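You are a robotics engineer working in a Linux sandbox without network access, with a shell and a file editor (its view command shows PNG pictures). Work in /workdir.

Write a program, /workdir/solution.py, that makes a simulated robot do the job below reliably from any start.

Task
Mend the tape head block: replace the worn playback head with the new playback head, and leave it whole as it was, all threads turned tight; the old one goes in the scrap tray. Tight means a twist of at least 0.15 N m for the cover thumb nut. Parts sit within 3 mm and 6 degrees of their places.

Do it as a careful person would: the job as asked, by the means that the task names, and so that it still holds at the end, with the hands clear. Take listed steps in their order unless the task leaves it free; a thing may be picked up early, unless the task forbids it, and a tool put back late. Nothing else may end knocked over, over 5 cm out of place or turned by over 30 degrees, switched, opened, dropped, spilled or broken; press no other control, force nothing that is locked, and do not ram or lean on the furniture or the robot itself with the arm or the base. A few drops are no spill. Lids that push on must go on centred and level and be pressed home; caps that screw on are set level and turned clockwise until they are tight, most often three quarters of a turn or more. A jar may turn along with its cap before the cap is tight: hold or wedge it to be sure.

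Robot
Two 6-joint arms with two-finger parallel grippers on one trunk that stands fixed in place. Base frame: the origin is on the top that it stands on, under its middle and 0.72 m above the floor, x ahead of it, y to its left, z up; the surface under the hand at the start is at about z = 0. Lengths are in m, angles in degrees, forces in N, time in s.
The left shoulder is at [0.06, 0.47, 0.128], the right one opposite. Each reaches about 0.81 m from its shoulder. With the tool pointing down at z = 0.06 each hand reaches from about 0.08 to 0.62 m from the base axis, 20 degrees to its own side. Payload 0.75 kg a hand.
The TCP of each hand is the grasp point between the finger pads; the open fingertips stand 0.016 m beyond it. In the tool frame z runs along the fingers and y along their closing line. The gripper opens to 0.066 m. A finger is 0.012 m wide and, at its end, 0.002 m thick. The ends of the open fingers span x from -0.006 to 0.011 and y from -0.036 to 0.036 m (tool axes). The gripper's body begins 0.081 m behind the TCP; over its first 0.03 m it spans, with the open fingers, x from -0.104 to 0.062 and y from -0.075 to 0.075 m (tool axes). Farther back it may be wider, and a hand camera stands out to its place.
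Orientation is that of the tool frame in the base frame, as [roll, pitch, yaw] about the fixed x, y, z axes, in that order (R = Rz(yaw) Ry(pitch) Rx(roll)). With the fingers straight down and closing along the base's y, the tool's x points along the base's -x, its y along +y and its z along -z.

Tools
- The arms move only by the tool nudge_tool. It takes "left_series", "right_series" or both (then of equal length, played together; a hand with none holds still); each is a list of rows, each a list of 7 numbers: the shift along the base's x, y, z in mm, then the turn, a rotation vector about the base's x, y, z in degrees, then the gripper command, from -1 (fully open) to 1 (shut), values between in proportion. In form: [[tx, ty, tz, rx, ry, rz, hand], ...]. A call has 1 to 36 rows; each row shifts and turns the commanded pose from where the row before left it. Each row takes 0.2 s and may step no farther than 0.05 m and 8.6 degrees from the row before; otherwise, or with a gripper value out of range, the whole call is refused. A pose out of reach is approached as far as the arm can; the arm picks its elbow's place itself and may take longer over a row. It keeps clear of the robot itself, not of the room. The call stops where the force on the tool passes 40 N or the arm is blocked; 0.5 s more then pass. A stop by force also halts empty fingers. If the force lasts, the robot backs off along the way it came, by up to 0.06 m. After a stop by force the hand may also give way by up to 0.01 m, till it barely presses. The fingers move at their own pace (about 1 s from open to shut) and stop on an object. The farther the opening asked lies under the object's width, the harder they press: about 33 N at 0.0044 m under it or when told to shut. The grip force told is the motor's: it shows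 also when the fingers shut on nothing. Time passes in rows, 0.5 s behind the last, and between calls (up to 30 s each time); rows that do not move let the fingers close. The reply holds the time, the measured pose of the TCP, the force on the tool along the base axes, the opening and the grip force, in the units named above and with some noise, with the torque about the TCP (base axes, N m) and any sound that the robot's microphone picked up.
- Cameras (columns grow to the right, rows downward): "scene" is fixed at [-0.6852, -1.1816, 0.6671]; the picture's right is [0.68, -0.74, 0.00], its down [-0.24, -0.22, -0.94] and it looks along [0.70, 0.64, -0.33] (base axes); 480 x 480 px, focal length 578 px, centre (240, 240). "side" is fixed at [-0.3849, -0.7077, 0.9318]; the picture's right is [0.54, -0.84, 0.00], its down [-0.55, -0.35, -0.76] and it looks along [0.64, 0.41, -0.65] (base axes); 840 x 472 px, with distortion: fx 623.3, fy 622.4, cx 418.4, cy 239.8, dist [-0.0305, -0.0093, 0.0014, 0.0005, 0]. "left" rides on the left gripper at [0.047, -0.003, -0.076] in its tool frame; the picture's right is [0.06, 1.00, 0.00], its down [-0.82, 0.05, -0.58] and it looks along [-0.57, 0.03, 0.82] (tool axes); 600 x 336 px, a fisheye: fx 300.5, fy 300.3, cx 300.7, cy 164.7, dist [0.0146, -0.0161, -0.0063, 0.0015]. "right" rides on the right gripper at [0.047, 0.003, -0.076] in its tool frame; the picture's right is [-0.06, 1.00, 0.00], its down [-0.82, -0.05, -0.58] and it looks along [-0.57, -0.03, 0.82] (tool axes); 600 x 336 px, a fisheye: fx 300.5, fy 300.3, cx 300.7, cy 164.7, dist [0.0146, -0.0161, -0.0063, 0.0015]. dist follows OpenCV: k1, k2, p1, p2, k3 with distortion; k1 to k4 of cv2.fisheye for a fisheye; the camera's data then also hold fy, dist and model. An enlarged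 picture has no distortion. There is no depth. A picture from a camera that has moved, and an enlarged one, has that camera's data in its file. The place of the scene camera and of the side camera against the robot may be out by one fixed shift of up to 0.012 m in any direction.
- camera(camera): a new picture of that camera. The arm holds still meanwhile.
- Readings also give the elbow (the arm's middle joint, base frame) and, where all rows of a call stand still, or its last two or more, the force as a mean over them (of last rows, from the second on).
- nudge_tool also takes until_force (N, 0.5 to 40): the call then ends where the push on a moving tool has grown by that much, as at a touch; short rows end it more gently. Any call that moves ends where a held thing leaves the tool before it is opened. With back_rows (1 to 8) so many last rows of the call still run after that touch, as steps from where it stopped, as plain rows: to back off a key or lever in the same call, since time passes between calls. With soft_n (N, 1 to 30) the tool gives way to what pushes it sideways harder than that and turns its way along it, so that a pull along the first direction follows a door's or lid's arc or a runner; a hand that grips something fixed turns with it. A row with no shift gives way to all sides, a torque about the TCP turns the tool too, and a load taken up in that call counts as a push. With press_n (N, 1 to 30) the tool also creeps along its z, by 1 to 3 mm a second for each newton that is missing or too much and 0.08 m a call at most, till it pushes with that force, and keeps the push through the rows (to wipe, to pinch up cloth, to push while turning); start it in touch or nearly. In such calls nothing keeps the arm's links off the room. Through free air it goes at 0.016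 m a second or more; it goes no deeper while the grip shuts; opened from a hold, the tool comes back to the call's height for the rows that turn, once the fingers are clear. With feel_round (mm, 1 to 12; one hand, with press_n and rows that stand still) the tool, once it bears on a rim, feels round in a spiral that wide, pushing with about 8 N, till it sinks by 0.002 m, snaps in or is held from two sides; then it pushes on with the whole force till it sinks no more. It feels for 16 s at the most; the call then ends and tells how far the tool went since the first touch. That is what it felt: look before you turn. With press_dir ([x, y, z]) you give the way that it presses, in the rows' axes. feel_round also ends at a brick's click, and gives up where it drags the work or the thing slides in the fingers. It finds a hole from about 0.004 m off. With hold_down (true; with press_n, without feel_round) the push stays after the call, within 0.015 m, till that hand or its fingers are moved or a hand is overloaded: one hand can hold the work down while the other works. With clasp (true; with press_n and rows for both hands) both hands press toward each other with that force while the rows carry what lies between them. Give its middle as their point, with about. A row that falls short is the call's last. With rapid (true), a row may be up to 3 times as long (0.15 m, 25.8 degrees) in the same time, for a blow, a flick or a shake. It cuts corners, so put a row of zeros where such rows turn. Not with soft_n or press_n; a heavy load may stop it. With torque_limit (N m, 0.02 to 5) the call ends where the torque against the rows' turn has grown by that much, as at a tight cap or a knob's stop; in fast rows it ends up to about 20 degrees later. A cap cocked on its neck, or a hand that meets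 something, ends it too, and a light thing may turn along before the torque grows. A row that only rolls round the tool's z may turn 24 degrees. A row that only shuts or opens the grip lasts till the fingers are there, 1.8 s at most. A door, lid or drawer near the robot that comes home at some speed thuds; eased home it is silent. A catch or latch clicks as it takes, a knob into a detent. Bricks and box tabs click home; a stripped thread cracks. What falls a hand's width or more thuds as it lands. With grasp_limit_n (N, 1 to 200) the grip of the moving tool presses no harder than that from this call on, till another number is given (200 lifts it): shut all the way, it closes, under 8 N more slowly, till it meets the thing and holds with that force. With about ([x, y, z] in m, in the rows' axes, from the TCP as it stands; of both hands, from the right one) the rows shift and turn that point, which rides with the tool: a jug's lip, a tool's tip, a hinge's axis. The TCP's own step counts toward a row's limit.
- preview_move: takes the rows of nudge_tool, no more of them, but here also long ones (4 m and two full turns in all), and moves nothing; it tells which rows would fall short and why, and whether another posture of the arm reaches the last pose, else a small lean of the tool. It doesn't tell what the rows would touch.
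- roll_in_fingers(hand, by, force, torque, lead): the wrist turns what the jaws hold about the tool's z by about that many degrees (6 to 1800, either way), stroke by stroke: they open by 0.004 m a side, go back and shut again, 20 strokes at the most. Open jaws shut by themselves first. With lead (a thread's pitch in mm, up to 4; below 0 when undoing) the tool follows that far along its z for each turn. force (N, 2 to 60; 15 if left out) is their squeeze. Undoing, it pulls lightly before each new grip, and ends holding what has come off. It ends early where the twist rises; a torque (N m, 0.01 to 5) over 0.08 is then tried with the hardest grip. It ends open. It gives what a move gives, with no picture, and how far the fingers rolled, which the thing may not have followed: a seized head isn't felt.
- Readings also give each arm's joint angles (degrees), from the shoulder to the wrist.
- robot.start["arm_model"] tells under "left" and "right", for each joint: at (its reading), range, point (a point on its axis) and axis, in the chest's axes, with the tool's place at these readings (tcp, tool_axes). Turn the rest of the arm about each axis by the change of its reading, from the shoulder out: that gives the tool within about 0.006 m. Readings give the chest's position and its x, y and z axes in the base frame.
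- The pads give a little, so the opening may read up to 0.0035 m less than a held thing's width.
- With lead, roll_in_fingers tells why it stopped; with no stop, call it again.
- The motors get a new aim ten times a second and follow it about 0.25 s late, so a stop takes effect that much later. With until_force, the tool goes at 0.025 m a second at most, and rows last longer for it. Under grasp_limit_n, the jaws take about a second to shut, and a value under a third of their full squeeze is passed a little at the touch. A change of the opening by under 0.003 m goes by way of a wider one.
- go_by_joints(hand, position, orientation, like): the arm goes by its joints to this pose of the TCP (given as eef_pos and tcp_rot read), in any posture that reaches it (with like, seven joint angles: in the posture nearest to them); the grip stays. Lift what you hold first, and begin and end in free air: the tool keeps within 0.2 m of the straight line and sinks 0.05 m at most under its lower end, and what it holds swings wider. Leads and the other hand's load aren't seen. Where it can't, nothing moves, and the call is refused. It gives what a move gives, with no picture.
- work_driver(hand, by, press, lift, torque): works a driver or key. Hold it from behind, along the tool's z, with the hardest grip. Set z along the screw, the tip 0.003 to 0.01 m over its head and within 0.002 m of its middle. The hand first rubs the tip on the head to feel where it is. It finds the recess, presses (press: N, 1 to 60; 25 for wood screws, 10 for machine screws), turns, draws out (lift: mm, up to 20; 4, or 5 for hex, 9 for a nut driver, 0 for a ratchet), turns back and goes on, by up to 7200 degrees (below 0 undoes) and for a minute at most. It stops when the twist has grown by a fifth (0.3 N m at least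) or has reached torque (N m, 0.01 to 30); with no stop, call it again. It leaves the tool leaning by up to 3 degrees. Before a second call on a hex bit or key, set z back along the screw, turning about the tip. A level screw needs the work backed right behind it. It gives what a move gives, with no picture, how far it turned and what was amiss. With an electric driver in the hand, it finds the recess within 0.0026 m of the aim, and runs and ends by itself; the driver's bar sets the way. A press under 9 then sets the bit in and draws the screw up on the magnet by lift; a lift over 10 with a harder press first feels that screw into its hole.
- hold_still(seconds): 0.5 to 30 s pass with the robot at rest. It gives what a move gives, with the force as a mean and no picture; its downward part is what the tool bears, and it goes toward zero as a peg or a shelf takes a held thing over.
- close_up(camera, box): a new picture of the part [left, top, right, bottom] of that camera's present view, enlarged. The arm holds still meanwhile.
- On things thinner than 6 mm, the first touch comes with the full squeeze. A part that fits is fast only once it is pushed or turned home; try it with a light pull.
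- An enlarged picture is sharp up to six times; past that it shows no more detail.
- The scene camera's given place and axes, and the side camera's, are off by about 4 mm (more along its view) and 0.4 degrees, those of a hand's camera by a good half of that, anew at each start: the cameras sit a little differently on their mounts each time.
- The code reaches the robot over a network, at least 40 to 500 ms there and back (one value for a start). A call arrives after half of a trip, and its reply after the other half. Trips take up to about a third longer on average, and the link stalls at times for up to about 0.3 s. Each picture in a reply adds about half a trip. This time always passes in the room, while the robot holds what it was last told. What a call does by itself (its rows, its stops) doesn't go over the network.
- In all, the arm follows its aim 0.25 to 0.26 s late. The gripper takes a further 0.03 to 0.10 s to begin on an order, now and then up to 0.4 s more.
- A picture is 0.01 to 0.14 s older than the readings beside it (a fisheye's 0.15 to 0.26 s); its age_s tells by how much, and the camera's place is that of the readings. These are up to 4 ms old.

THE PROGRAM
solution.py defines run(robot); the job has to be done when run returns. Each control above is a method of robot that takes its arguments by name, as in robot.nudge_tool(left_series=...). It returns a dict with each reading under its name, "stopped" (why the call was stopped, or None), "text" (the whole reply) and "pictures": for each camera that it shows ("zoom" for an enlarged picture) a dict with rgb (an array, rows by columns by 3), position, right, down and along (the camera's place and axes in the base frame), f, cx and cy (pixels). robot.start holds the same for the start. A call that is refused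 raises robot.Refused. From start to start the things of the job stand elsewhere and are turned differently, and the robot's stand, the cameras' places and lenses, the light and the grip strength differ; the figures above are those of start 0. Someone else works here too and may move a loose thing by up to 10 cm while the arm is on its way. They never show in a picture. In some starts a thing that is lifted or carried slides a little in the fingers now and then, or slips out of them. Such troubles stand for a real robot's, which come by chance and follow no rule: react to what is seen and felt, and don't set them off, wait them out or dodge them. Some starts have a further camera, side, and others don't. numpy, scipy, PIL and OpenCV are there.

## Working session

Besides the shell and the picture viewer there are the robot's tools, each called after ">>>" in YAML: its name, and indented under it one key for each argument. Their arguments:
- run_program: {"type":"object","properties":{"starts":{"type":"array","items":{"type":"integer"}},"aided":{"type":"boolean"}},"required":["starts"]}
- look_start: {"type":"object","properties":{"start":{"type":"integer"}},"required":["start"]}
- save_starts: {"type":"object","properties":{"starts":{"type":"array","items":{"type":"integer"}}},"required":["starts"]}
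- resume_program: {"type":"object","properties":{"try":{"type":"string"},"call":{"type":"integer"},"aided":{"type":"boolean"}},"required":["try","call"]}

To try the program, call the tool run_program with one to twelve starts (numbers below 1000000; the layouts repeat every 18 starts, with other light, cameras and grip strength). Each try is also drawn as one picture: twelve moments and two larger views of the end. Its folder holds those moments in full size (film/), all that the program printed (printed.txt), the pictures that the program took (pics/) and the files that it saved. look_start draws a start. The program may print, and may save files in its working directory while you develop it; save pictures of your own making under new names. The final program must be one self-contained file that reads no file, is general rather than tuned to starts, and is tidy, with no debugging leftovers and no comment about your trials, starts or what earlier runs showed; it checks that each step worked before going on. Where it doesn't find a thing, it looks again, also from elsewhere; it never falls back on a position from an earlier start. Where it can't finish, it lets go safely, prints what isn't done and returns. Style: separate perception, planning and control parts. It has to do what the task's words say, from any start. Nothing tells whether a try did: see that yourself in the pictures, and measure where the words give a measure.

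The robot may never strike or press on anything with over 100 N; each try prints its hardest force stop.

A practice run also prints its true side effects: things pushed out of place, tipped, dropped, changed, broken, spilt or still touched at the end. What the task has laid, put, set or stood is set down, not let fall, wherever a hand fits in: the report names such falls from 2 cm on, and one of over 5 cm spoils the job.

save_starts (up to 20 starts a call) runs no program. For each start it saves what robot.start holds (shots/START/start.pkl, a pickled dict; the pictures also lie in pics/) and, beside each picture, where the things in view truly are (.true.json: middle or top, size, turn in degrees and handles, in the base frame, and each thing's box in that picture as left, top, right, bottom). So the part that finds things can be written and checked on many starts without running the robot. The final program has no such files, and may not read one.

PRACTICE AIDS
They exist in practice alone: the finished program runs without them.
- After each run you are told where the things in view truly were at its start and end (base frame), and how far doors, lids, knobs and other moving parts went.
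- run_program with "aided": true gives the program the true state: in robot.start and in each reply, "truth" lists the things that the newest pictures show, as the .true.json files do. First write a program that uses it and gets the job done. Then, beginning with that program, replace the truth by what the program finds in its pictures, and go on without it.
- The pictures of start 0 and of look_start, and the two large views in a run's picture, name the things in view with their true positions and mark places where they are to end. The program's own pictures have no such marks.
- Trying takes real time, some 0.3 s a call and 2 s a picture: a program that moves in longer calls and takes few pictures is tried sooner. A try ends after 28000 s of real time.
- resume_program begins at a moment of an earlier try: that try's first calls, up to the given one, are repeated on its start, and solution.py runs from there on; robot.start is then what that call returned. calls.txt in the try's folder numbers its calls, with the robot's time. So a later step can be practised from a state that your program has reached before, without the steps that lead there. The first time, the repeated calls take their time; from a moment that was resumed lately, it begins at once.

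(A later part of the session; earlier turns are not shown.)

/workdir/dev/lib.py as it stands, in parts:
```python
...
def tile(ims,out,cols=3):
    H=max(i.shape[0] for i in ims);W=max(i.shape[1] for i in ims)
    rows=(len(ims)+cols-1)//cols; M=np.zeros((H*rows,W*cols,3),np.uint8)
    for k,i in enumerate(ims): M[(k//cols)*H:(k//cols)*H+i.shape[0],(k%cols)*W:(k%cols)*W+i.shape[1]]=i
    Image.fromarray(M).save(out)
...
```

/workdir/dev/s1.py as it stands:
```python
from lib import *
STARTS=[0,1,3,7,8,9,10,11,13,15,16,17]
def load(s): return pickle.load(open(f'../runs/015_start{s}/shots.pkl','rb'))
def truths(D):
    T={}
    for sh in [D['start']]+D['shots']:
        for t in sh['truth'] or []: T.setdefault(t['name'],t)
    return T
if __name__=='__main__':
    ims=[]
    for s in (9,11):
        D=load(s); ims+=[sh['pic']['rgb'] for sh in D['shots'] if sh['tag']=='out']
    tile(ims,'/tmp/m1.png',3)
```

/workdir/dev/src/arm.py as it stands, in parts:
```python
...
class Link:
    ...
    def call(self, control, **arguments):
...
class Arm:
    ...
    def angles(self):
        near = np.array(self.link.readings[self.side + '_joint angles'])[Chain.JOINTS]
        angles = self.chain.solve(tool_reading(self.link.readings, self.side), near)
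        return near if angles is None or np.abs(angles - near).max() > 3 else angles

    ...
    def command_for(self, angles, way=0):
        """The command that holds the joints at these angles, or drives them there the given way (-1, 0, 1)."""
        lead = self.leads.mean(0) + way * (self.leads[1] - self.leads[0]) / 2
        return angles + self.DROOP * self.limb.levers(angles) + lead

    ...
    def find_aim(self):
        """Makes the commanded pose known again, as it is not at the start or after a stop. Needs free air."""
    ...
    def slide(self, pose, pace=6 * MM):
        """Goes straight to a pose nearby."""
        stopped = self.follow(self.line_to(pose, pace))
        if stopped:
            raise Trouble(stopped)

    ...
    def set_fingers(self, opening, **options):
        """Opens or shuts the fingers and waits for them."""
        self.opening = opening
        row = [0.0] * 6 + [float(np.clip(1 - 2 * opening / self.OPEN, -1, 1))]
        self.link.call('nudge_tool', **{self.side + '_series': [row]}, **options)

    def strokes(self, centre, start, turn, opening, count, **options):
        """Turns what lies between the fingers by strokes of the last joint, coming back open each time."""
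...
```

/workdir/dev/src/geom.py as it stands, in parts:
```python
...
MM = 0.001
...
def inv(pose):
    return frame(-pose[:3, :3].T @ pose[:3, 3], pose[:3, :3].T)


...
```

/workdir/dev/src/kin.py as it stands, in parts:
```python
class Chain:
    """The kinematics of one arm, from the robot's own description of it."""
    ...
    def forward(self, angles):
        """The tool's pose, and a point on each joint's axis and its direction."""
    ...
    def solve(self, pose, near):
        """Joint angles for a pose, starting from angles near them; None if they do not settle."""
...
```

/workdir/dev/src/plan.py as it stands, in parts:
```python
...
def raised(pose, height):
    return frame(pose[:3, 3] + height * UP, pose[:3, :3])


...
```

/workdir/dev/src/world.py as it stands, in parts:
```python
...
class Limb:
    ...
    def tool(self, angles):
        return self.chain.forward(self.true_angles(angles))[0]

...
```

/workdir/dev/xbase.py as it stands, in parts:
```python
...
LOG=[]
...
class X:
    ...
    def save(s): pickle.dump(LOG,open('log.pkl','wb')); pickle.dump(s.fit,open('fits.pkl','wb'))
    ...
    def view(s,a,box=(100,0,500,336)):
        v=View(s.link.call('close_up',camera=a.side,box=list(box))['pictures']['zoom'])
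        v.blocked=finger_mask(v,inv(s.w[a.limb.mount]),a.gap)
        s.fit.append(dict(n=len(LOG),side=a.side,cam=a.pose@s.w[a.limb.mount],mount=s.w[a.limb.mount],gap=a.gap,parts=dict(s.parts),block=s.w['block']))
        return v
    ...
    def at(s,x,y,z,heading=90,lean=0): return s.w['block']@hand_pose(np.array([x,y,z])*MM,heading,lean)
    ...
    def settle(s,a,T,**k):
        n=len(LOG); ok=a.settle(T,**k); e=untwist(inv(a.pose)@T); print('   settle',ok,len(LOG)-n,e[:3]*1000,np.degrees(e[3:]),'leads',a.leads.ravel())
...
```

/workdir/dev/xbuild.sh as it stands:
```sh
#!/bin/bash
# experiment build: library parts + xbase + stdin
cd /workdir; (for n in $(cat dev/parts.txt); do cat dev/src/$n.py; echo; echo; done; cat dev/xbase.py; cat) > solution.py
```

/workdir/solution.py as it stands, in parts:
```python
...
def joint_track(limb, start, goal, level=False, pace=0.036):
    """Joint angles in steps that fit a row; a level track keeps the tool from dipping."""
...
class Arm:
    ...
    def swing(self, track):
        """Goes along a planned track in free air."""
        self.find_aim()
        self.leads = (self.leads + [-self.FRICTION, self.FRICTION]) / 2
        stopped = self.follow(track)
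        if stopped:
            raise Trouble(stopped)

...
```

>>> resume_program:
  try: "014_start4"
  call: 167
  aided: true

```text
start 4: the program ran to its end; ended at 733 s after 110 calls; force stops 0; side effects: none; picture: runs/016_start4/film.png
truly, at the start (base frame, m): head block plate middle [0.248, -0.1, 0.037], turned -102.0 degrees; tape guide middle [0.224, -0.013, 0.032], turned -102.0 degrees; tape guide middle [0.191, -0.17, 0.032], turned -102.0 degrees; hum shield middle [0.238, -0.147, 0.037], turned -102.0 degrees; head cover middle [0.248, -0.1, 0.067], turned -102.0 degrees; erase head middle [0.258, -0.053, 0.035], turned -102.0 degrees; record head middle [0.248, -0.1, 0.035], turned -102.0 degrees; playback head middle [0.371, -0.088, 0.016], turned 86.0 degrees; cover thumb nut middle [0.266, -0.013, 0.069], turned -102.0 degrees; cover thumb nut middle [0.23, -0.186, 0.069], turned -102.0 degrees; worn playback head middle [0.238, -0.147, 0.035], turned -102.0 degrees; scrap top [0.266, 0.114, 0.004], turned -85.0 degrees; scrap tray middle [0.266, 0.114, 0.011], turned -85.0 degrees; head block leaflet middle [0.559, -0.466, 0.133], turned -104.0 degrees; spare head board middle [0.344, -0.298, 0.009], turned -85.0 degrees
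truly, at the end (base frame, m): head block plate middle [0.248, -0.099, 0.037], turned -102.0 degrees; tape guide middle [0.224, -0.013, 0.032], turned -102.0 degrees; tape guide middle [0.191, -0.169, 0.032], turned -102.0 degrees; hum shield middle [0.238, -0.147, 0.037], turned -102.0 degrees; head cover middle [0.248, -0.1, 0.067], turned 78.0 degrees; erase head middle [0.258, -0.052, 0.035], turned -102.0 degrees; record head middle [0.248, -0.099, 0.035], turned -102.0 degrees; playback head middle [0.238, -0.147, 0.035], turned -101.0 degrees; cover thumb nut middle [0.253, -0.27, 0.008], turned 13.0 degrees; cover thumb nut middle [0.23, -0.186, 0.075], turned -8.0 degrees; worn playback head middle [0.292, -0.235, 0.016], turned -89.0 degrees; scrap top [0.266, 0.114, 0.004], turned -85.0 degrees; spare head board middle [0.344, -0.298, 0.009], turned -85.0 degrees; scrap tray middle [0.266, 0.114, 0.011], turned -85.0 degrees; head block leaflet middle [0.559, -0.466, 0.133], turned -104.0 degrees; brown carton left bottom flap middle [0.258, -0.18, -0.352], turned to 0.0 degrees (shut 90.0, open 0.0)
truly, parts that move: brown carton left bottom flap turns from 90 (shut) to 0 (open) degrees: 0 at the start, 0 to 0 on the way, 0 at the end; brown carton front bottom flap turns from 90 (shut) to 0 (open) degrees: 0 at the start, 0 to 0 on the way, 0 at the end; brown carton back bottom flap turns from 90 (shut) to 0 (open) degrees: 0 at the start, 0 to 0 on the way, 0 at the end
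] [-0.   -0.04 -0.06] -> [246.87 -99.78   0.24] -102.3
   settle True 4 [-0.31  0.05 -0.08] [-0.01 -0.21 -0.  ] leads [-0.17 -1.27 -0.42 -0.2  -0.15 -0.15  0.11  1.06  0.31  0.26  0.14  0.25]
#79 touch t=690.2 inblock=[ 1.43  0.13 81.34] tilt=[ 0.15 -0.2 ] lag=[0. 0. 0. 0. 0. 0.] F=[-2.5, -4.4, -1.3] T=[0.34, -0.16, -0.01] gap=0.0154 gf=32.6 stop=stopped in row 9 (right hand): the force on the tool changed []
   part in block [-0.84 -0.08  0.39]
    truth head cover [ 0.02  1.24 66.76] -179.68573118497596 0 block ([0.248, -0.099, 0.037], -102.0)
#83 block sup=0.78 n=262 innov=[ 0.28 -0.23 -0.21] [-0.1  -0.02 -0.01] -> [246.72 -99.91   0.24] -102.3
    truth head cover [-0.14  1.35 66.76] -179.66372904604128 0 block ([0.248, -0.099, 0.037], -102.0)
checkpoint cover 83
#86 nut sup=0.77 n=50 innov=[-3.05  0.39 -0.17] [ 0.   -0.01  0.04] -> [ 211.32 -290.58   -0.03] -0.0
#88 nut sup=0.53 n=64 innov=[ 0.17 -0.51 -0.04] [ 0.02  0.02 -0.01] -> [ 211.54 -290.7    -0.01] 0.0
   settle True 1 [-0.08 -0.74 -0.92] [ 0.03 -0.13  0.07] leads [-0.2  -1.16 -0.41 -0.15 -0.05 -0.04  0.13  0.84  0.39  0.05  0.17  0.2 ]
gap 0.0205 in hand [-0.38  0.2  20.58]
#93 held sup=0.66 n=55 innov=[ 0.38  0.03 -0.3 ] [ 0.02  0.28 -0.01] -> [-0.64  0.02 20.66]
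#95 held sup=0.74 n=55 innov=[ 0.14 -0.01 -0.26] [ 0.    0.23 -0.01] -> [-0.7   0.02 20.75]
#95 block sup=0.73 n=291 innov=[-0.48 -0.29  0.11] [ 0.   -0.03  0.02] -> [247.06 -99.41   0.24] -102.4
#97 held sup=0.73 n=55 innov=[ 0.09  0.01 -0.14] [ 0.01  0.12 -0.01] -> [-0.76  0.02 20.79]
#97 block sup=0.74 n=261 innov=[-0.09  0.17  0.21] [ 0.05 -0.02  0.01] -> [247.18 -99.43   0.24] -102.4
   settle False 8 [ 0.07 -0.04 -0.08] [-0.03  0.07 -0.07] leads [-0.22 -1.1  -0.41 -0.17 -0.08 -0.3   0.2   0.95  0.52  0.24  0.15  0.21]
#107 touch t=731.1 inblock=[87.88 -0.69 87.79] tilt=[0.39 0.54] lag=[0. 0. 0. 0. 0. 0.] F=[-0.6, 0.2, -0.4] T=[0.15, -0.13, 0.02] gap=0.0206 gf=33.2 stop=stopped in row 6 (right hand): the force on the tool changed []
   part in block [ 0.34 -0.24  5.01]
    truth cover thumb nut [165.34  42.35   7.57] 115.4107328632931 0 block ([0.248, -0.099, 0.037], -102.0)
    truth cover thumb nut [88.3   1.93 74.69] 94.4107328632931 0 block ([0.248, -0.099, 0.037], -102.0)
checkpoint nut 108
    truth cover thumb nut [165.34  42.35   7.57] 115.4107328632931 0 block ([0.248, -0.099, 0.037], -102.0)
    truth cover thumb nut [88.3   1.93 74.69] 94.4107328632931 0 block ([0.248, -0.099, 0.037], -102.0)
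checkpoint nutopen 110
```

```bash
cd /workdir; cut -c1-260 runs/016_start4/printed.txt | head -70; tail -3 runs/016_start4/calls.txt
```

```text
#3 block sup=0.78 n=493 innov=[-0.07 -0.37  0.47] [-0.17  0.01 -0.13] -> [ 246.7  -100.4    -0.02] -102.5
#5 head sup=0.68 n=52 innov=[-3.19  0.51 -0.06] [-0.02 -0.01 -0.43] -> [369.66 -90.01  -0.01] 85.9
#7 head sup=0.65 n=70 innov=[-0.02 -0.3   0.01] [ 0.01 -0.   -0.34] -> [369.7  -89.94   0.  ] 85.7
   settle True 2 [ 0.69 -0.1   0.4 ] [-0.04  0.25 -0.13] leads [-0.15 -1.05 -0.4  -0.1  -0.2  -0.15  0.15  1.31  0.4   0.1   0.2   0.18]
gap 0.0207 in hand [ 0.58 -0.67 34.78]
#13 held sup=0.92 n=49 innov=[ 0.09 -0.26  0.18] [-0.45 -0.05 -0.04] -> [ 0.35  0.04 34.69]
#15 held sup=0.92 n=49 innov=[ 0.    0.04 -0.  ] [-0.01 -0.03 -0.05] -> [ 0.36  0.04 34.69]
#15 block sup=0.78 n=463 innov=[-0.48  0.5   0.55] [-0.06  0.15 -0.05] -> [246.3  -99.29   0.01] -102.3
#17 held sup=0.87 n=49 innov=[-0.   -0.01 -0.04] [-0.01 -0.01 -0.01] -> [ 0.27  0.08 34.73]
#17 block sup=0.77 n=400 innov=[0.57 0.3  0.6 ] [-0.05  0.   -0.04] -> [246.55 -99.57   0.08] -102.3
   settle True 5 [-0.12  0.17  0.36] [-0.01  0.11 -0.12] leads [-0.15 -1.41 -0.4  -0.47 -0.13 -0.15  0.16  1.18  0.91  0.1   0.2   0.1 ]
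#24 touch t=602.5 inblock=[49.   -0.41 57.95] tilt=[0.09 0.15] lag=[0. 0. 0. 0. 0. 0.] F=[0.5, 1.7, -1.2] T=[0.06, -0.02, -0.05] gap=0.0208 gf=33.0 stop=stopped in row 3 (right hand): the force on the tool changed []
   part in block [ 1.09 -0.04  4.17]
    truth playback head [48.17  1.78 39.91] 1.3044293054927039 2 block ([0.248, -0.099, 0.037], -102.0)
#27 press t=606.4 inblock=[48.8  -0.53 52.45] tilt=[-0.6   0.57] lag=[0. 0. 0. 0. 0. 0.] F=[-0.1, 1.9, 2.6] T=[-0.08, -0.03, -0.02] gap=0.0207 gf=33.0 stop=stopped in row 8 (right hand): the force on the tool changed []
time: 606.4
left_eef_pos: [0.2588, 0.4505, 0.3029]
left_tcp_rot: [-179.8, 0.5, -179.9]
left_contact_force: [1.1, 1.0, -0.2]
left_wrist_torque: [0.0, 0.02, -0.01]
left_finger_gap: 0.0662
left_grasp_force: 0.0
left_joint angles: [5.5, -28.4, 0.0, 102.5, 0.1, 105.5, 5.6]
left_elbow: [-0.0289, 0.4752, 0.4181]
right_eef_pos: [0.2359, -0.1414, 0.0527]
right_tcp_rot: [-178.3, -2.5, -10.0]
right_contact_force: [-0.1, 1.9, 2.6]
right_wrist_torque: [-0.08, -0.03, -0.02]
right_finger_gap: 0.0207
right_grasp_force: 33.0
right_joint angles: [62.9, 10.1, 0.0, 112.3, -2.4, 55.3, -105.9]
right_elbow: [0.1096, -0.3718, 0.4118]
right joints allow a turn about the tool's z of: [280.0, -70.0]
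chest position: [0.0, -0.0001, 0.128]
chest axes: [[1.0, 0.0, 0.0], [0.0, 1.0, 0.0], [0.0, 0.0, 1.0]]
heard: snap
stopped in row 8 (right hand): the force on the tool changed by as much as was asked; the commanded pose now lies on the row's line, as far along as the tool got
   part [48.47  0.09 17.68]
#28 held sup=0.84 n=49 innov=[-0.02 -0.12  0.09] [-0.13 -0.01 -0.02] -> [ 0.25  0.04 34.75]
    truth playback head [48.17  1.78 34.91] 1.304172768058777 1 block ([0.248, -0.099, 0.037], -102.0)
#31 block sup=0.76 n=595 innov=[-0.15 -0.41 -0.24] [0.03 0.02 0.11] -> [246.31 -99.3    0.09] -102.2
    truth playback head [48.39  1.99 34.89] 1.2042998434892525 1 block ([0.248, -0.099, 0.037], -102.0)
checkpoint head 31
#34 shield sup=0.67 n=86 innov=[-0.98 -0.87 -0.28] [ 0.02  0.01 -0.79] -> [ 357.38 -190.86   -0.04] -89.7
#36 shield sup=0.63 n=116 innov=[ 0.12  0.32 -0.29] [-0.03  0.   -0.09] -> [ 357.48 -190.92   -0.08] -89.8
   settle True 1 [-0.02  0.29  0.38] [-0.03 -0.03  0.03] leads [-0.15 -1.23 -0.4  -0.29 -0.33 -0.15  0.15  1.11  0.72  0.09  0.2   0.12]
gap 0.0297 in hand [-0.98  1.34 42.33]
#41 held sup=0.79 n=110 innov=[-0.02 -0.1  -1.05] [-0.59 -0.04  0.07] -> [-0.81  0.02 42.97]
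#43 held sup=0.80 n=111 innov=[-0.03  0.07 -0.43] [-0.14 -0.02  0.03] -> [-0.84  0.04 43.16]
#43 block sup=0.78 n=527 innov=[ 0.6  -0.14 -0.1 ] [-0.01 -0.12 -0.08] -> [246.57 -99.73   0.15] -102.3
#45 held sup=0.81 n=111 innov=[-0.01 -0.01 -0.2 ] [-0.11 -0.04  0.01] -> [-0.86  0.12 43.23]
#45 block sup=0.77 n=487 innov=[-0.28 -0.17  0.05] [-0.04 -0.03 -0.04] -> [246.46 -99.49   0.15] -102.3
   settle True 6 [ 0.15  0.04 -0.13] [0.11 0.1  0.04] leads [-0.15 -1.1  -0.4  -0.23 -0.23 -0.15  0.15  1.08  0.61  0.18  0.25  0.35]
#53 touch t=650.5 inblock=[47.76  0.21 57.88] tilt=[0.5  0.77] lag=[0. 0. 0. 0. 0. 0.] F=[-0.1, 0.4, 5.6] T=[0.13, 0.06, 0.0] gap=0.0297 gf=33.4 stop=stopped in row 15 (right hand): the force on the tool change []
   part in block [ 0.02  1.66 -2.33]
    truth hum shield [47.05  2.67 36.82] 0.31469981087582255 0 block ([0.248, -0.099, 0.037], -102.0)
#57 block sup=0.71 n=646 innov=[0.21 0.   0.05] [ 0.02 -0.06  0.07] -> [246.42 -99.66   0.16] -102.3
    truth hum shield [48.07  1.86 36.82] 0.25969087828889315 0 block ([0.248, -0.099, 0.037], -102.0)
checkpoint shield 57
#60 cover sup=0.74 n=179 innov=[ 0.01  0.78 -0.3 ] [-0.08 -0.05 -1.17] -> [ 128.84 -147.9    -0.07] 77.8
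#62 cover sup=0.76 n=166 innov=[-0.23 -0.41 -0.48] [-0.02 -0.08 -0.02] -> [ 129.   -148.08   -0.18] 77.8
   settle True 3 [ 0.09 -0.43  0.12] [ 0.03  0.08 -0.02] leads [-0.19 -1.08 -0.4  -0.17 -0.02 -0.15  0.07  1.07  0.48  0.3   0.31  0.35]
gap 0.0154 in hand [-0.65  0.27 22.8 ]
#69 held sup=0.81 n=118 innov=[ 0.   -0.09 -0.07] [-0.08  0.21  0.16] -> [-0.63 -0.08 22.86]
#71 held sup=0.80 n=117 innov=[-0.02  0.04 -0.12] [-0.04 -0.02  0.01] -> [-0.63 -0.06 22.92]
#71 block sup=0.87 n=84 innov=[ 0.02  0.34 -0.43] [ 0.   -0.02 -0.01] -> [246.75 -99.75   0.24] -102.3
#73 held sup=0.81 n=117 innov=[ 0.    0.02 -0.07] [-0.03 -0.    0.02] -> [-0.65 -0.04 22.95]
#73 block sup=0.87 n=81 innov=[ 0.02  0.16 -0.29] [-0.   -0.04 -0.06] -> [246.87 -99.78   0.24] -102.3
   settle True 4 [-0.31  0.05 -0.08] [-0.01 -0.21 -0.  ] leads [-0.17 -1.27 -0.42 -0.2  -0.15 -0.15  0.11  1.06  0.31  0.26  0.14  0.25]
#79 touch t=690.2 inblock=[ 1.43  0.13 81.34] tilt=[ 0.15 -0.2 ] lag=[0. 0. 0. 0. 0. 0.] F=[-2.5, -4.4, -1.3] T=[0.34, -0.16, -0.01] gap=0.0154 gf=32.6 stop=stopped in row 9 (right hand): the force on the tool changed []
275 731.4 s close_up
276 732.7 s nudge_tool
277 733.0 s close_up
```

```bash
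cd /workdir/dev; ./xbuild.sh <<'E'
def run(robot):
    st=pickle.load(open('/workdir/shots/4/start.pkl','rb')); live=robot.start; robot.start=st
    x=X(robot); a=x.arms['right']
    n,x.w.values,x.w.slots,x.w.covariance,x.link.readings,a.aim,a.aim_known,a.opening,x.parts=pickle.load(open('/workdir/runs/016_start4/ck_nutopen.pkl','rb'))
    def st(tag):
        l=x.link.readings; t=[t for t in LOG[-1][2]['truth'] if t['name']=='cover thumb nut' and t['centre'][2]>0.05]; B=[t for t in LOG[-1][2]['truth'] if t['name']=='head block plate']
        print(tag,'t',l['time'],'tcp',(inv(x.w['block'])@a.pose)[:3,3]*1000,'j6 %.1f'%a.angles[5],'T',l['right_wrist_torque'],'gap',a.gap,l['right_grasp_force'],t and (t[0]['centre'][2],t[0]['yaw']),B and (B[0]['centre'][:2],B[0]['yaw']),(l['stopped'] or '')[:70],[s for s in l['text'].splitlines() if 'heard' in s])
    try:
        a.slide(raised(a.pose,0.025),0.01); a.find_aim()
        stop=None
        for g,z in enumerate((88,86,84,84,84)):
            T=x.at(88,0,z,60); q=a.solve(T); q[5]=-80; T=a.limb.tool(q); a.slide(T); x.settle(a,T,across=0.7*MM,along=2*MM); c=a.command_for(a.angles)
            for k in range(2):
                stop=a.strokes(c,-80,164,0.03,2,grasp_limit_n=10,torque_limit=0.12); st(f'g{g}')
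                if stop: break
            x.view(a); st('view')
            if stop: break
        a.set_fingers(0.03); a.slide(raised(a.pose,0.02),0.01); a.find_aim(); T=x.at(88,0,84,60); q=a.solve(T); q[5]=-80; T=a.limb.tool(q); a.slide(raised(T,0.02)); a.slide(T); x.settle(a,T,across=0.7*MM,along=2*MM)
        a.set_fingers(0,grasp_limit_n=30); st('grip')
        def roll(d,n,**k): x.link.call('nudge_tool',right_series=[[0.,0.,0.,*map(float,a.aim[:3,2]*d),1.]]*n,**k)
        roll(3,30,torque_limit=0.2); st('tl0.2'); x.link.call('hold_still',seconds=0.6); st('hold'); x.view(a); st('view')
        for i in range(12):
            roll(1.5 if i<6 else 4,1); st(f'more{i}')
        x.view(a); st('view')
    finally: x.save()
E
```

```text
(no output)
```

>>> resume_program:
  try: "016_start4"
  call: 277
  aided: true

```text
start 4: the program crashed; ended at 735 s after 2 calls; force stops 0; side effects: none; picture: runs/017_start4/film.png
truly, at the start (base frame, m): head block plate middle [0.248, -0.1, 0.037], turned -102.0 degrees; tape guide middle [0.224, -0.013, 0.032], turned -102.0 degrees; tape guide middle [0.191, -0.17, 0.032], turned -102.0 degrees; hum shield middle [0.238, -0.147, 0.037], turned -102.0 degrees; head cover middle [0.248, -0.1, 0.067], turned -102.0 degrees; erase head middle [0.258, -0.053, 0.035], turned -102.0 degrees; record head middle [0.248, -0.1, 0.035], turned -102.0 degrees; playback head middle [0.371, -0.088, 0.016], turned 86.0 degrees; cover thumb nut middle [0.266, -0.013, 0.069], turned -102.0 degrees; cover thumb nut middle [0.23, -0.186, 0.069], turned -102.0 degrees; worn playback head middle [0.238, -0.147, 0.035], turned -102.0 degrees; scrap top [0.266, 0.114, 0.004], turned -85.0 degrees; scrap tray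 middle [0.266, 0.114, 0.011], turned -85.0 degrees; head block leaflet middle [0.559, -0.466, 0.133], turned -104.0 degrees; spare head board middle [0.344, -0.298, 0.009], turned -85.0 degrees
truly, at the end (base frame, m): head block plate middle [0.248, -0.099, 0.037], turned -102.0 degrees; tape guide middle [0.224, -0.013, 0.032], turned -102.0 degrees; tape guide middle [0.191, -0.169, 0.032], turned -102.0 degrees; hum shield middle [0.238, -0.146, 0.037], turned -102.0 degrees; head cover middle [0.248, -0.1, 0.067], turned 78.0 degrees; erase head middle [0.258, -0.053, 0.035], turned -102.0 degrees; record head middle [0.248, -0.099, 0.035], turned -102.0 degrees; playback head middle [0.238, -0.147, 0.035], turned -101.0 degrees; cover thumb nut middle [0.253, -0.27, 0.008], turned 13.0 degrees; cover thumb nut middle [0.23, -0.186, 0.075], turned -9.0 degrees; worn playback head middle [0.292, -0.235, 0.016], turned -89.0 degrees; scrap top [0.266, 0.114, 0.004], turned -85.0 degrees; spare head board middle [0.344, -0.298, 0.009], turned -85.0 degrees; scrap tray middle [0.266, 0.114, 0.011], turned -85.0 degrees; head block leaflet middle [0.559, -0.466, 0.133], turned -104.0 degrees
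truly, parts that move: brown carton left bottom flap turns from 90 (shut) to 0 (open) degrees: 0 at the start, 0 to 0 on the way, 0 at the end; brown carton front bottom flap turns from 90 (shut) to 0 (open) degrees: 0 at the start, 0 to 0 on the way, 0 at the end; brown carton back bottom flap turns from 90 (shut) to 0 (open) degrees: 0 at the start, 0 to 0 on the way, 0 at the end
Traceback (most recent call last):
  File "solution.py", line 931, in run
    T=x.at(88,0,z,60); q=a.solve(T); q[5]=-80; T=a.limb.tool(q); a.slide(T); x.settle(a,T,across=0.7*MM,along=2*MM); c=a.command_for(a.angles)
                                                                 ~~~~~~~^^^
  File "solution.py", line 769, in slide
    stopped = self.follow(self.line_to(pose, pace))
                          ~~~~~~~~~~~~^^^^^^^^^^^^
  File "solution.py", line 765, in line_to
    return [self.solve(start @ twist(move * k / count)) for k in range(1, count + 1)]
            ~~~~~~~~~~^^^^^^^^^^^^^^^^^^^^^^^^^^^^^^^^^
  File "solution.py", line 757, in solve
    raise Trouble(f'the {self.side} arm does not reach {np.round(pose[:3, 3], 3)}')
<run_path>.Trouble: the right arm does not reach [ 0.23 -0.19  0.1 ]
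```

```bash
cd /workdir; python - <<'E'
s=open('solution.py').read()
s=s.replace("        stop=None\n","        stop=None; q=a.angles; q[5]=-80; a.swing(joint_track(a.limb,a.angles,q))\n")
s=s.replace("a.find_aim(); T=x.at(88,0,84,60);","a.find_aim(); q=a.angles; q[5]=-80; a.swing(joint_track(a.limb,a.angles,q)); T=x.at(88,0,84,60);")
open('solution.py','w').write(s)
E
```

```text
(no output)
```

>>> resume_program:
  try: "016_start4"
  call: 277
  aided: true

```text
start 4: the program ran to its end; ended at 882 s after 51 calls; force stops 0; side effects: hb nut1 is still touched; picture: runs/018_start4/film.png
truly, at the start (base frame, m): head block plate middle [0.248, -0.1, 0.037], turned -102.0 degrees; tape guide middle [0.224, -0.013, 0.032], turned -102.0 degrees; tape guide middle [0.191, -0.17, 0.032], turned -102.0 degrees; hum shield middle [0.238, -0.147, 0.037], turned -102.0 degrees; head cover middle [0.248, -0.1, 0.067], turned -102.0 degrees; erase head middle [0.258, -0.053, 0.035], turned -102.0 degrees; record head middle [0.248, -0.1, 0.035], turned -102.0 degrees; playback head middle [0.371, -0.088, 0.016], turned 86.0 degrees; cover thumb nut middle [0.266, -0.013, 0.069], turned -102.0 degrees; cover thumb nut middle [0.23, -0.186, 0.069], turned -102.0 degrees; worn playback head middle [0.238, -0.147, 0.035], turned -102.0 degrees; scrap top [0.266, 0.114, 0.004], turned -85.0 degrees; scrap tray middle [0.266, 0.114, 0.011], turned -85.0 degrees; head block leaflet middle [0.559, -0.466, 0.133], turned -104.0 degrees; spare head board middle [0.344, -0.298, 0.009], turned -85.0 degrees
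truly, at the end (base frame, m): head block plate middle [0.248, -0.1, 0.037], turned -102.0 degrees; tape guide middle [0.224, -0.013, 0.032], turned -102.0 degrees; tape guide middle [0.191, -0.169, 0.032], turned -102.0 degrees; hum shield middle [0.238, -0.146, 0.037], turned -102.0 degrees; head cover middle [0.248, -0.1, 0.067], turned 78.0 degrees; erase head middle [0.258, -0.053, 0.035], turned -102.0 degrees; record head middle [0.248, -0.1, 0.035], turned -102.0 degrees; cover thumb nut middle [0.253, -0.27, 0.008], turned 13.0 degrees; cover thumb nut middle [0.23, -0.186, 0.069], turned -47.0 degrees; worn playback head middle [0.292, -0.235, 0.016], turned -89.0 degrees; scrap top [0.266, 0.114, 0.004], turned -85.0 degrees; spare head board middle [0.344, -0.298, 0.009], turned -85.0 degrees; scrap tray middle [0.266, 0.114, 0.011], turned -85.0 degrees; head block leaflet middle [0.559, -0.466, 0.133], turned -104.0 degrees; brown carton left bottom flap middle [0.258, -0.18, -0.352], turned to 0.0 degrees (shut 90.0, open 0.0); brown carton front bottom flap middle [0.254, -0.215, -0.358], turned to 0.0 degrees (shut 90.0, open 0.0)
truly, parts that move: brown carton left bottom flap turns from 90 (shut) to 0 (open) degrees: 0 at the start, 0 to 0 on the way, 0 at the end; brown carton front bottom flap turns from 90 (shut) to 0 (open) degrees: 0 at the start, 0 to 0 on the way, 0 at the end
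)  []
view t 857.0 tcp [87.7   0.42 84.69] j6 -79.8 T [0.04, 0.04, -0.04] gap 0.0295 0.1 (0.069, -42.0) ([0.248, -0.1], -102.0)  []
   settle True 0 [ 0.22 -0.27 -0.17] [ 0.11 -0.09 -0.05] leads [-0.15 -1.05 -0.4  -0.19 -0.16 -0.15  0.29  1.05  0.45  0.01  0.18  0.33]
grip t 866.5 tcp [88.13 -0.21 83.82] j6 -79.7 T [-0.07, 0.16, -0.01] gap 0.021 33.0 (0.069, -42.0) ([0.248, -0.1], -102.0)  []
tl0.2 t 867.7 tcp [88.14 -0.21 83.81] j6 -77.4 T [-0.18, 0.05, -0.22] gap 0.021 33.6 (0.069, -41.0) ([0.248, -0.1], -102.0) stopped in row 3 (right hand): the torque grew by the amount asked; th []
hold t 869.1 tcp [88.14 -0.21 83.81] j6 -78.0 T [-0.23, 0.1, -0.11] gap 0.021 33.0 (0.069, -40.0) ([0.248, -0.1], -102.0)  []
view t 869.1 tcp [88.14 -0.21 83.81] j6 -78.0 T [-0.23, 0.1, -0.11] gap 0.021 33.0 (0.069, -40.0) ([0.248, -0.1], -102.0)  []
more0 t 870.7 tcp [88.14 -0.21 83.81] j6 -78.1 T [-0.23, 0.19, 0.14] gap 0.021 33.4 (0.069, -40.0) ([0.248, -0.1], -102.0)  []
more1 t 871.7 tcp [88.22 -0.09 83.81] j6 -76.9 T [-0.1, 0.13, 0.22] gap 0.021 33.4 (0.069, -40.0) ([0.248, -0.1], -102.0)  []
more2 t 872.7 tcp [88.31  0.03 83.8 ] j6 -75.0 T [0.03, 0.07, 0.19] gap 0.021 32.4 (0.069, -41.0) ([0.248, -0.1], -102.0)  []
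more3 t 873.7 tcp [88.26 -0.17 83.79] j6 -73.4 T [-0.09, 0.15, 0.19] gap 0.021 33.3 (0.069, -41.0) ([0.248, -0.1], -102.0)  []
more4 t 874.7 tcp [88.15 -0.2  83.9 ] j6 -72.1 T [0.19, -0.13, 0.21] gap 0.0208 33.0 (0.069, -41.0) ([0.248, -0.1], -102.0)  []
more5 t 875.7 tcp [88.26 -0.18 83.9 ] j6 -70.5 T [0.22, -0.17, 0.18] gap 0.0208 33.0 (0.069, -42.0) ([0.248, -0.1], -102.0)  []
more6 t 876.6 tcp [88.08 -0.32 84.  ] j6 -66.9 T [-0.18, 0.02, 0.22] gap 0.0207 33.0 (0.069, -42.0) ([0.248, -0.1], -102.0)  []
more7 t 877.6 tcp [88.06 -0.33 84.01] j6 -63.2 T [-0.18, 0.01, 0.29] gap 0.0206 32.9 (0.069, -42.0) ([0.248, -0.1], -102.0)  []
more8 t 878.6 tcp [88.12 -0.22 83.92] j6 -59.8 T [0.14, -0.18, 0.36] gap 0.0206 32.4 (0.069, -44.0) ([0.248, -0.1], -102.0)  []
more9 t 879.6 tcp [88.13 -0.11 83.9 ] j6 -54.8 T [-0.02, 0.18, 0.3] gap 0.02 33.1 (0.069, -46.0) ([0.248, -0.1], -102.0)  []
more10 t 880.6 tcp [88.26  0.   84.03] j6 -51.7 T [0.01, -0.12, 0.34] gap 0.0204 32.7 (0.069, -47.0) ([0.248, -0.1], -102.0)  []
more11 t 881.5 tcp [88.4  -0.07 83.92] j6 -46.8 T [0.01, 0.05, 0.21] gap 0.0204 32.6 (0.069, -47.0) ([0.248, -0.1], -102.0)  []
view t 881.5 tcp [88.4  -0.07 83.92] j6 -46.8 T [0.01, 0.05, 0.21] gap 0.0204 32.6 (0.069, -47.0) ([0.248, -0.1], -102.0)  []
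```

```bash
cd /workdir; cut -c1-250 runs/018_start4/printed.txt | head -24; python - <<'E'
import pickle
L=pickle.load(open('/workdir/runs/018_start4/log.pkl','rb'))
for n,k,r in L:
    if r.get('stopped'): print(r['stopped'])
E
```

```text
   settle True 2 [-0.62 -0.27  1.14] [-0.1   0.25  0.18] leads [-0.15 -1.04 -0.4  -0.1  -0.2  -0.15  0.15  1.05  0.5   0.08  0.17  0.15]
g0 t 756.0 tcp [88.55  0.33 89.15] j6 -79.6 T [0.0, -0.06, 0.04] gap 0.0298 0.1 (0.075, 66.0) ([0.248, -0.099], -102.0)  []
g0 t 766.0 tcp [88.93  0.91 89.34] j6 -79.8 T [-0.07, -0.05, 0.07] gap 0.0304 0.0 (0.074, 138.0) ([0.248, -0.099], -102.0)  []
view t 766.0 tcp [88.93  0.91 89.34] j6 -79.8 T [-0.07, -0.05, 0.07] gap 0.0304 0.0 (0.074, 138.0) ([0.248, -0.099], -102.0)  []
   settle True 2 [-0.09  0.43 -0.16] [0.   0.24 0.16] leads [-0.15 -1.04 -0.4  -0.1  -0.13 -0.15  0.2   1.05  0.5  -0.08  0.17  0.27]
g1 t 779.4 tcp [87.77  0.7  86.04] j6 -79.6 T [0.0, -0.02, 0.04] gap 0.0304 0.0 (0.073, -141.0) ([0.248, -0.099], -102.0)  []
g1 t 788.8 tcp [87.56  0.77 86.13] j6 -79.3 T [-0.01, -0.01, 0.02] gap 0.0305 0.0 (0.072, -80.0) ([0.248, -0.099], -102.0)  []
view t 788.8 tcp [87.56  0.77 86.13] j6 -79.3 T [-0.01, -0.01, 0.02] gap 0.0305 0.0 (0.072, -80.0) ([0.248, -0.099], -102.0)  []
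   settle True 2 [-0.07 -0.    0.63] [ 0.01  0.12 -0.04] leads [-0.15 -1.04 -0.4  -0.27 -0.13 -0.15  0.43  1.05  0.5  -0.08  0.17  0.52]
g2 t 802.4 tcp [88.05  0.58 84.71] j6 -79.8 T [0.04, -0.06, 0.0] gap 0.0303 0.2 (0.072, -14.0) ([0.248, -0.099], -102.0)  []
g2 t 812.2 tcp [87.96 -0.05 84.72] j6 -79.8 T [-0.06, 0.0, 0.03] gap 0.0302 0.0 (0.071, 41.0) ([0.248, -0.099], -102.0)  []
view t 812.2 tcp [87.96 -0.05 84.72] j6 -79.8 T [-0.06, 0.0, 0.03] gap 0.0302 0.0 (0.071, 41.0) ([0.248, -0.099], -102.0)  []
   settle True 0 [0.25 0.09 0.52] [ 0.01 -0.08  0.16] leads [-0.15 -1.04 -0.4  -0.27 -0.13 -0.15  0.43  1.05  0.5  -0.08  0.17  0.52]
g3 t 822.7 tcp [88.03 -0.24 84.82] j6 -79.4 T [-0.12, 0.0, -0.02] gap 0.0302 0.1 (0.07, 117.0) ([0.248, -0.099], -102.0)  []
g3 t 833.7 tcp [87.12 -0.1  85.28] j6 -79.0 T [0.07, -0.03, -0.02] gap 0.0298 0.1 (0.069, -36.0) ([0.248, -0.1], -102.0)  []
view t 833.7 tcp [87.12 -0.1  85.28] j6 -79.0 T [0.07, -0.03, -0.02] gap 0.0298 0.1 (0.069, -36.0) ([0.248, -0.1], -102.0)  []
   settle True 0 [-0.54  0.08 -0.  ] [-0.09 -0.18  0.15] leads [-0.15 -1.04 -0.4  -0.27 -0.13 -0.15  0.43  1.05  0.5  -0.08  0.17  0.52]
g4 t 845.5 tcp [87.89  0.57 84.48] j6 -79.6 T [0.01, -0.05, 0.0] gap 0.0295 0.1 (0.069, -40.0) ([0.248, -0.1], -102.0)  []
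g4 t 857.0 tcp [87.7   0.42 84.69] j6 -79.8 T [0.04, 0.04, -0.04] gap 0.0295 0.1 (0.069, -42.0) ([0.248, -0.1], -102.0)  []
view t 857.0 tcp [87.7   0.42 84.69] j6 -79.8 T [0.04, 0.04, -0.04] gap 0.0295 0.1 (0.069, -42.0) ([0.248, -0.1], -102.0)  []
   settle True 0 [ 0.22 -0.27 -0.17] [ 0.11 -0.09 -0.05] leads [-0.15 -1.05 -0.4  -0.19 -0.16 -0.15  0.29  1.05  0.45  0.01  0.18  0.33]
grip t 866.5 tcp [88.13 -0.21 83.82] j6 -79.7 T [-0.07, 0.16, -0.01] gap 0.021 33.0 (0.069, -42.0) ([0.248, -0.1], -102.0)  []
tl0.2 t 867.7 tcp [88.14 -0.21 83.81] j6 -77.4 T [-0.18, 0.05, -0.22] gap 0.021 33.6 (0.069, -41.0) ([0.248, -0.1], -102.0) stopped in row 3 (right hand): the torque grew by the amount asked; th []
hold t 869.1 tcp [88.14 -0.21 83.81] j6 -78.0 T [-0.23, 0.1, -0.11] gap 0.021 33.0 (0.069, -40.0) ([0.248, -0.1], -102.0)  []
stopped in row 3 (right hand): the torque grew by the amount asked; the commanded pose is now the measured one
```

```bash
cd /workdir/dev
python - <<'E'
from s1 import *
np.set_printoptions(precision=4)
for s in (0,9):
  st=load(s)['start']
  for side in ('left','right'):
    c=Chain(st['arm_model'][side],np.array(st['chest position']))
    T,p,a=c.forward(np.zeros(6)); print(s,side,c.limits.T.tolist()); print(np.hstack([p,a])); print(T[:3])
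E
```

```text
0 left [[-175.0, -104.0, 2.0, -175.0, -105.0, -175.0], [175.0, 70.0, 178.0, 175.0, 126.0, 175.0]]
[[ 0.06    0.4699  0.0798  0.      0.     -1.    ]
 [ 0.06    0.4699  0.1278  0.0001  1.      0.    ]
 [ 0.1196  0.4699  0.4279  0.0001  1.      0.    ]
 [ 0.1197  0.4699  0.6278 -0.0001 -0.0001 -1.    ]
 [ 0.1197  0.4699  0.7278  0.0001  1.      0.    ]
 [ 0.1197  0.4699  0.9275  0.0007  0.     -1.    ]]
[[ 1.      0.001  -0.0007  0.1197]
 [-0.001   1.     -0.      0.4699]
 [ 0.0007  0.      1.      0.9275]]
0 right [[-175.0, -104.0, 2.0, -175.0, -105.0, -175.0], [175.0, 70.0, 178.0, 175.0, 126.0, 175.0]]
[[ 0.06   -0.4701  0.0798  0.      0.      1.    ]
 [ 0.06   -0.4701  0.1278 -0.0001  1.      0.    ]
 [ 0.1195 -0.4701  0.4278 -0.0001  1.     -0.    ]
 [ 0.1196 -0.4701  0.6279  0.0002 -0.      1.    ]
 [ 0.1195 -0.4701  0.7278  0.0001  1.      0.    ]
 [ 0.1195 -0.4702  0.9276 -0.0007 -0.0003  1.    ]]
[[ 1.     -0.0007 -0.0007  0.1195]
 [ 0.0007  1.     -0.0003 -0.4702]
 [ 0.0007  0.0003  1.      0.9276]]
9 left [[-175.0, -104.0, 2.0, -175.0, -105.0, -175.0], [175.0, 70.0, 178.0, 175.0, 126.0, 175.0]]
[[ 0.0599  0.47    0.0801  0.      0.     -1.    ]
 [ 0.0599  0.47    0.1281  0.0001  1.      0.    ]
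 [ 0.1194  0.47    0.4282  0.0001  1.      0.    ]
 [ 0.1195  0.47    0.6282 -0.0001 -0.     -1.    ]
 [ 0.1195  0.47    0.7282  0.0001  1.     -0.0001]
 [ 0.1195  0.4701  0.928   0.0004 -0.0007 -1.    ]]
[[ 1.      0.0008 -0.0004  0.1195]
 [-0.0008  1.      0.0007  0.4701]
 [ 0.0004 -0.0007  1.      0.928 ]]
9 right [[-175.0, -104.0, 2.0, -175.0, -105.0, -175.0], [175.0, 70.0, 178.0, 175.0, 126.0, 175.0]]
[[ 0.0599 -0.47    0.0801  0.      0.      1.    ]
 [ 0.0599 -0.47    0.1281 -0.      1.      0.    ]
 [ 0.1194 -0.47    0.4281 -0.      1.      0.    ]
 [ 0.1194 -0.47    0.6281 -0.     -0.      1.    ]
 [ 0.1195 -0.4701  0.7281  0.0001  1.      0.    ]
 [ 0.1193 -0.47    0.9278 -0.0008  0.      1.    ]]
[[ 1.     -0.0008 -0.0008  0.1193]
 [ 0.0008  1.      0.     -0.47  ]
 [ 0.0008 -0.      1.      0.9278]]
```

```bash
cd /workdir/dev; python - <<'E'
from s1 import *
P='../runs/014_start4/pics/'
def uv(c): c=np.log(np.array(c,float)+6); return np.array([c[0]-c[1],c[2]-c[1]])
def col(f,x,y): return np.array(Image.open(P+f'{f}_zoom.png').convert('RGB'))[y-2:y+3,x-2:x+3].reshape(-1,3).mean(0)
t=uv(col(200,450,100)); print('table',t,col(200,450,100))
for n,a in dict(table2=(164,100,40),tableshadow=(200,360,215),table3=(164,300,420),teal=(166,520,130),teal2=(168,60,60),tray=(166,265,450),tray2=(204,250,490),redcap=(164,425,140),blue=(166,98,270),blue2=(206,55,150),brass=(166,40,60),brass2=(164,288,358),brassdark=(200,285,185),brass4=(204,300,200),brassside=(168,545,170),brown=(164,300,155),brown2=(200,115,220),brown3=(204,495,170),brown4=(188,300,195),board=(202,80,100),board2=(188,180,220),leaf=(200,420,440),plate=(164,300,80),plate2=(200,40,80),socket=(191,300,117)).items():
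    c=col(*a); d=uv(c)-t; print(f'{n:12s}',c.astype(int),d,'hue %.0f sat %.2f'%(np.degrees(np.arctan2(d[1],d[0])),np.hypot(*d)))
ims=[]
for s in (1,3,7,13):
    D=load(s); ims+=[cv2.resize(sh['pic']['rgb'],(360,360),interpolation=cv2.INTER_AREA) for sh in D['shots'] if sh['tag'] not in ('out','fingers')][:5]
tile(ims,'/tmp/m1.png',5)
E
```

```text
table [ 0.04 -0.16] [138.72 132.8  112.68]
table2       [106 102  86] [-0.01 -0.01] hue -134 sat 0.01
tableshadow  [57 55 45] [-0. -0.] hue -135 sat 0.01
table3       [153 147 125] [-0.  0.] hue 112 sat 0.01
teal         [43 46 39] [-0.11  0.02] hue 169 sat 0.11
teal2        [ 69 105 103] [-0.44  0.13] hue 163 sat 0.46
tray         [200  68  52] [ 0.98 -0.09] hue -5 sat 0.98
tray2        [206  65  51] [ 1.04 -0.07] hue -4 sat 1.05
redcap       [158  60  51] [0.86 0.01] hue 1 sat 0.86
blue         [ 73 111 186] [-0.43  0.65] hue 124 sat 0.78
blue2        [ 72  97 158] [-0.32  0.62] hue 117 sat 0.70
brass        [177 124  45] [ 0.3  -0.78] hue -69 sat 0.83
brass2       [111  75  24] [ 0.32 -0.84] hue -69 sat 0.90
brassdark    [29 16  1] [ 0.4  -0.91] hue -66 sat 0.99
brass4       [239 171  64] [ 0.28 -0.77] hue -70 sat 0.82
brassside    [102  80  36] [ 0.18 -0.56] hue -72 sat 0.59
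brown        [58 39 30] [ 0.3  -0.08] hue -15 sat 0.31
brown2       [102  61  38] [ 0.43 -0.25] hue -30 sat 0.50
brown3       [97 61 42] [ 0.38 -0.17] hue -24 sat 0.42
brown4       [37 22 14] [ 0.37 -0.17] hue -25 sat 0.41
board        [176 133  83] [ 0.23 -0.28] hue -51 sat 0.36
board2       [124  89  56] [ 0.27 -0.27] hue -45 sat 0.38
leaf         [129 107  88] [ 0.14 -0.02] hue -10 sat 0.14
plate        [129 116 106] [0.06 0.07] hue 49 sat 0.09
plate2       [177 162 149] [0.05 0.08] hue 59 sat 0.09
socket       [102  74  60] [ 0.25 -0.03] hue -7 sat 0.26
```

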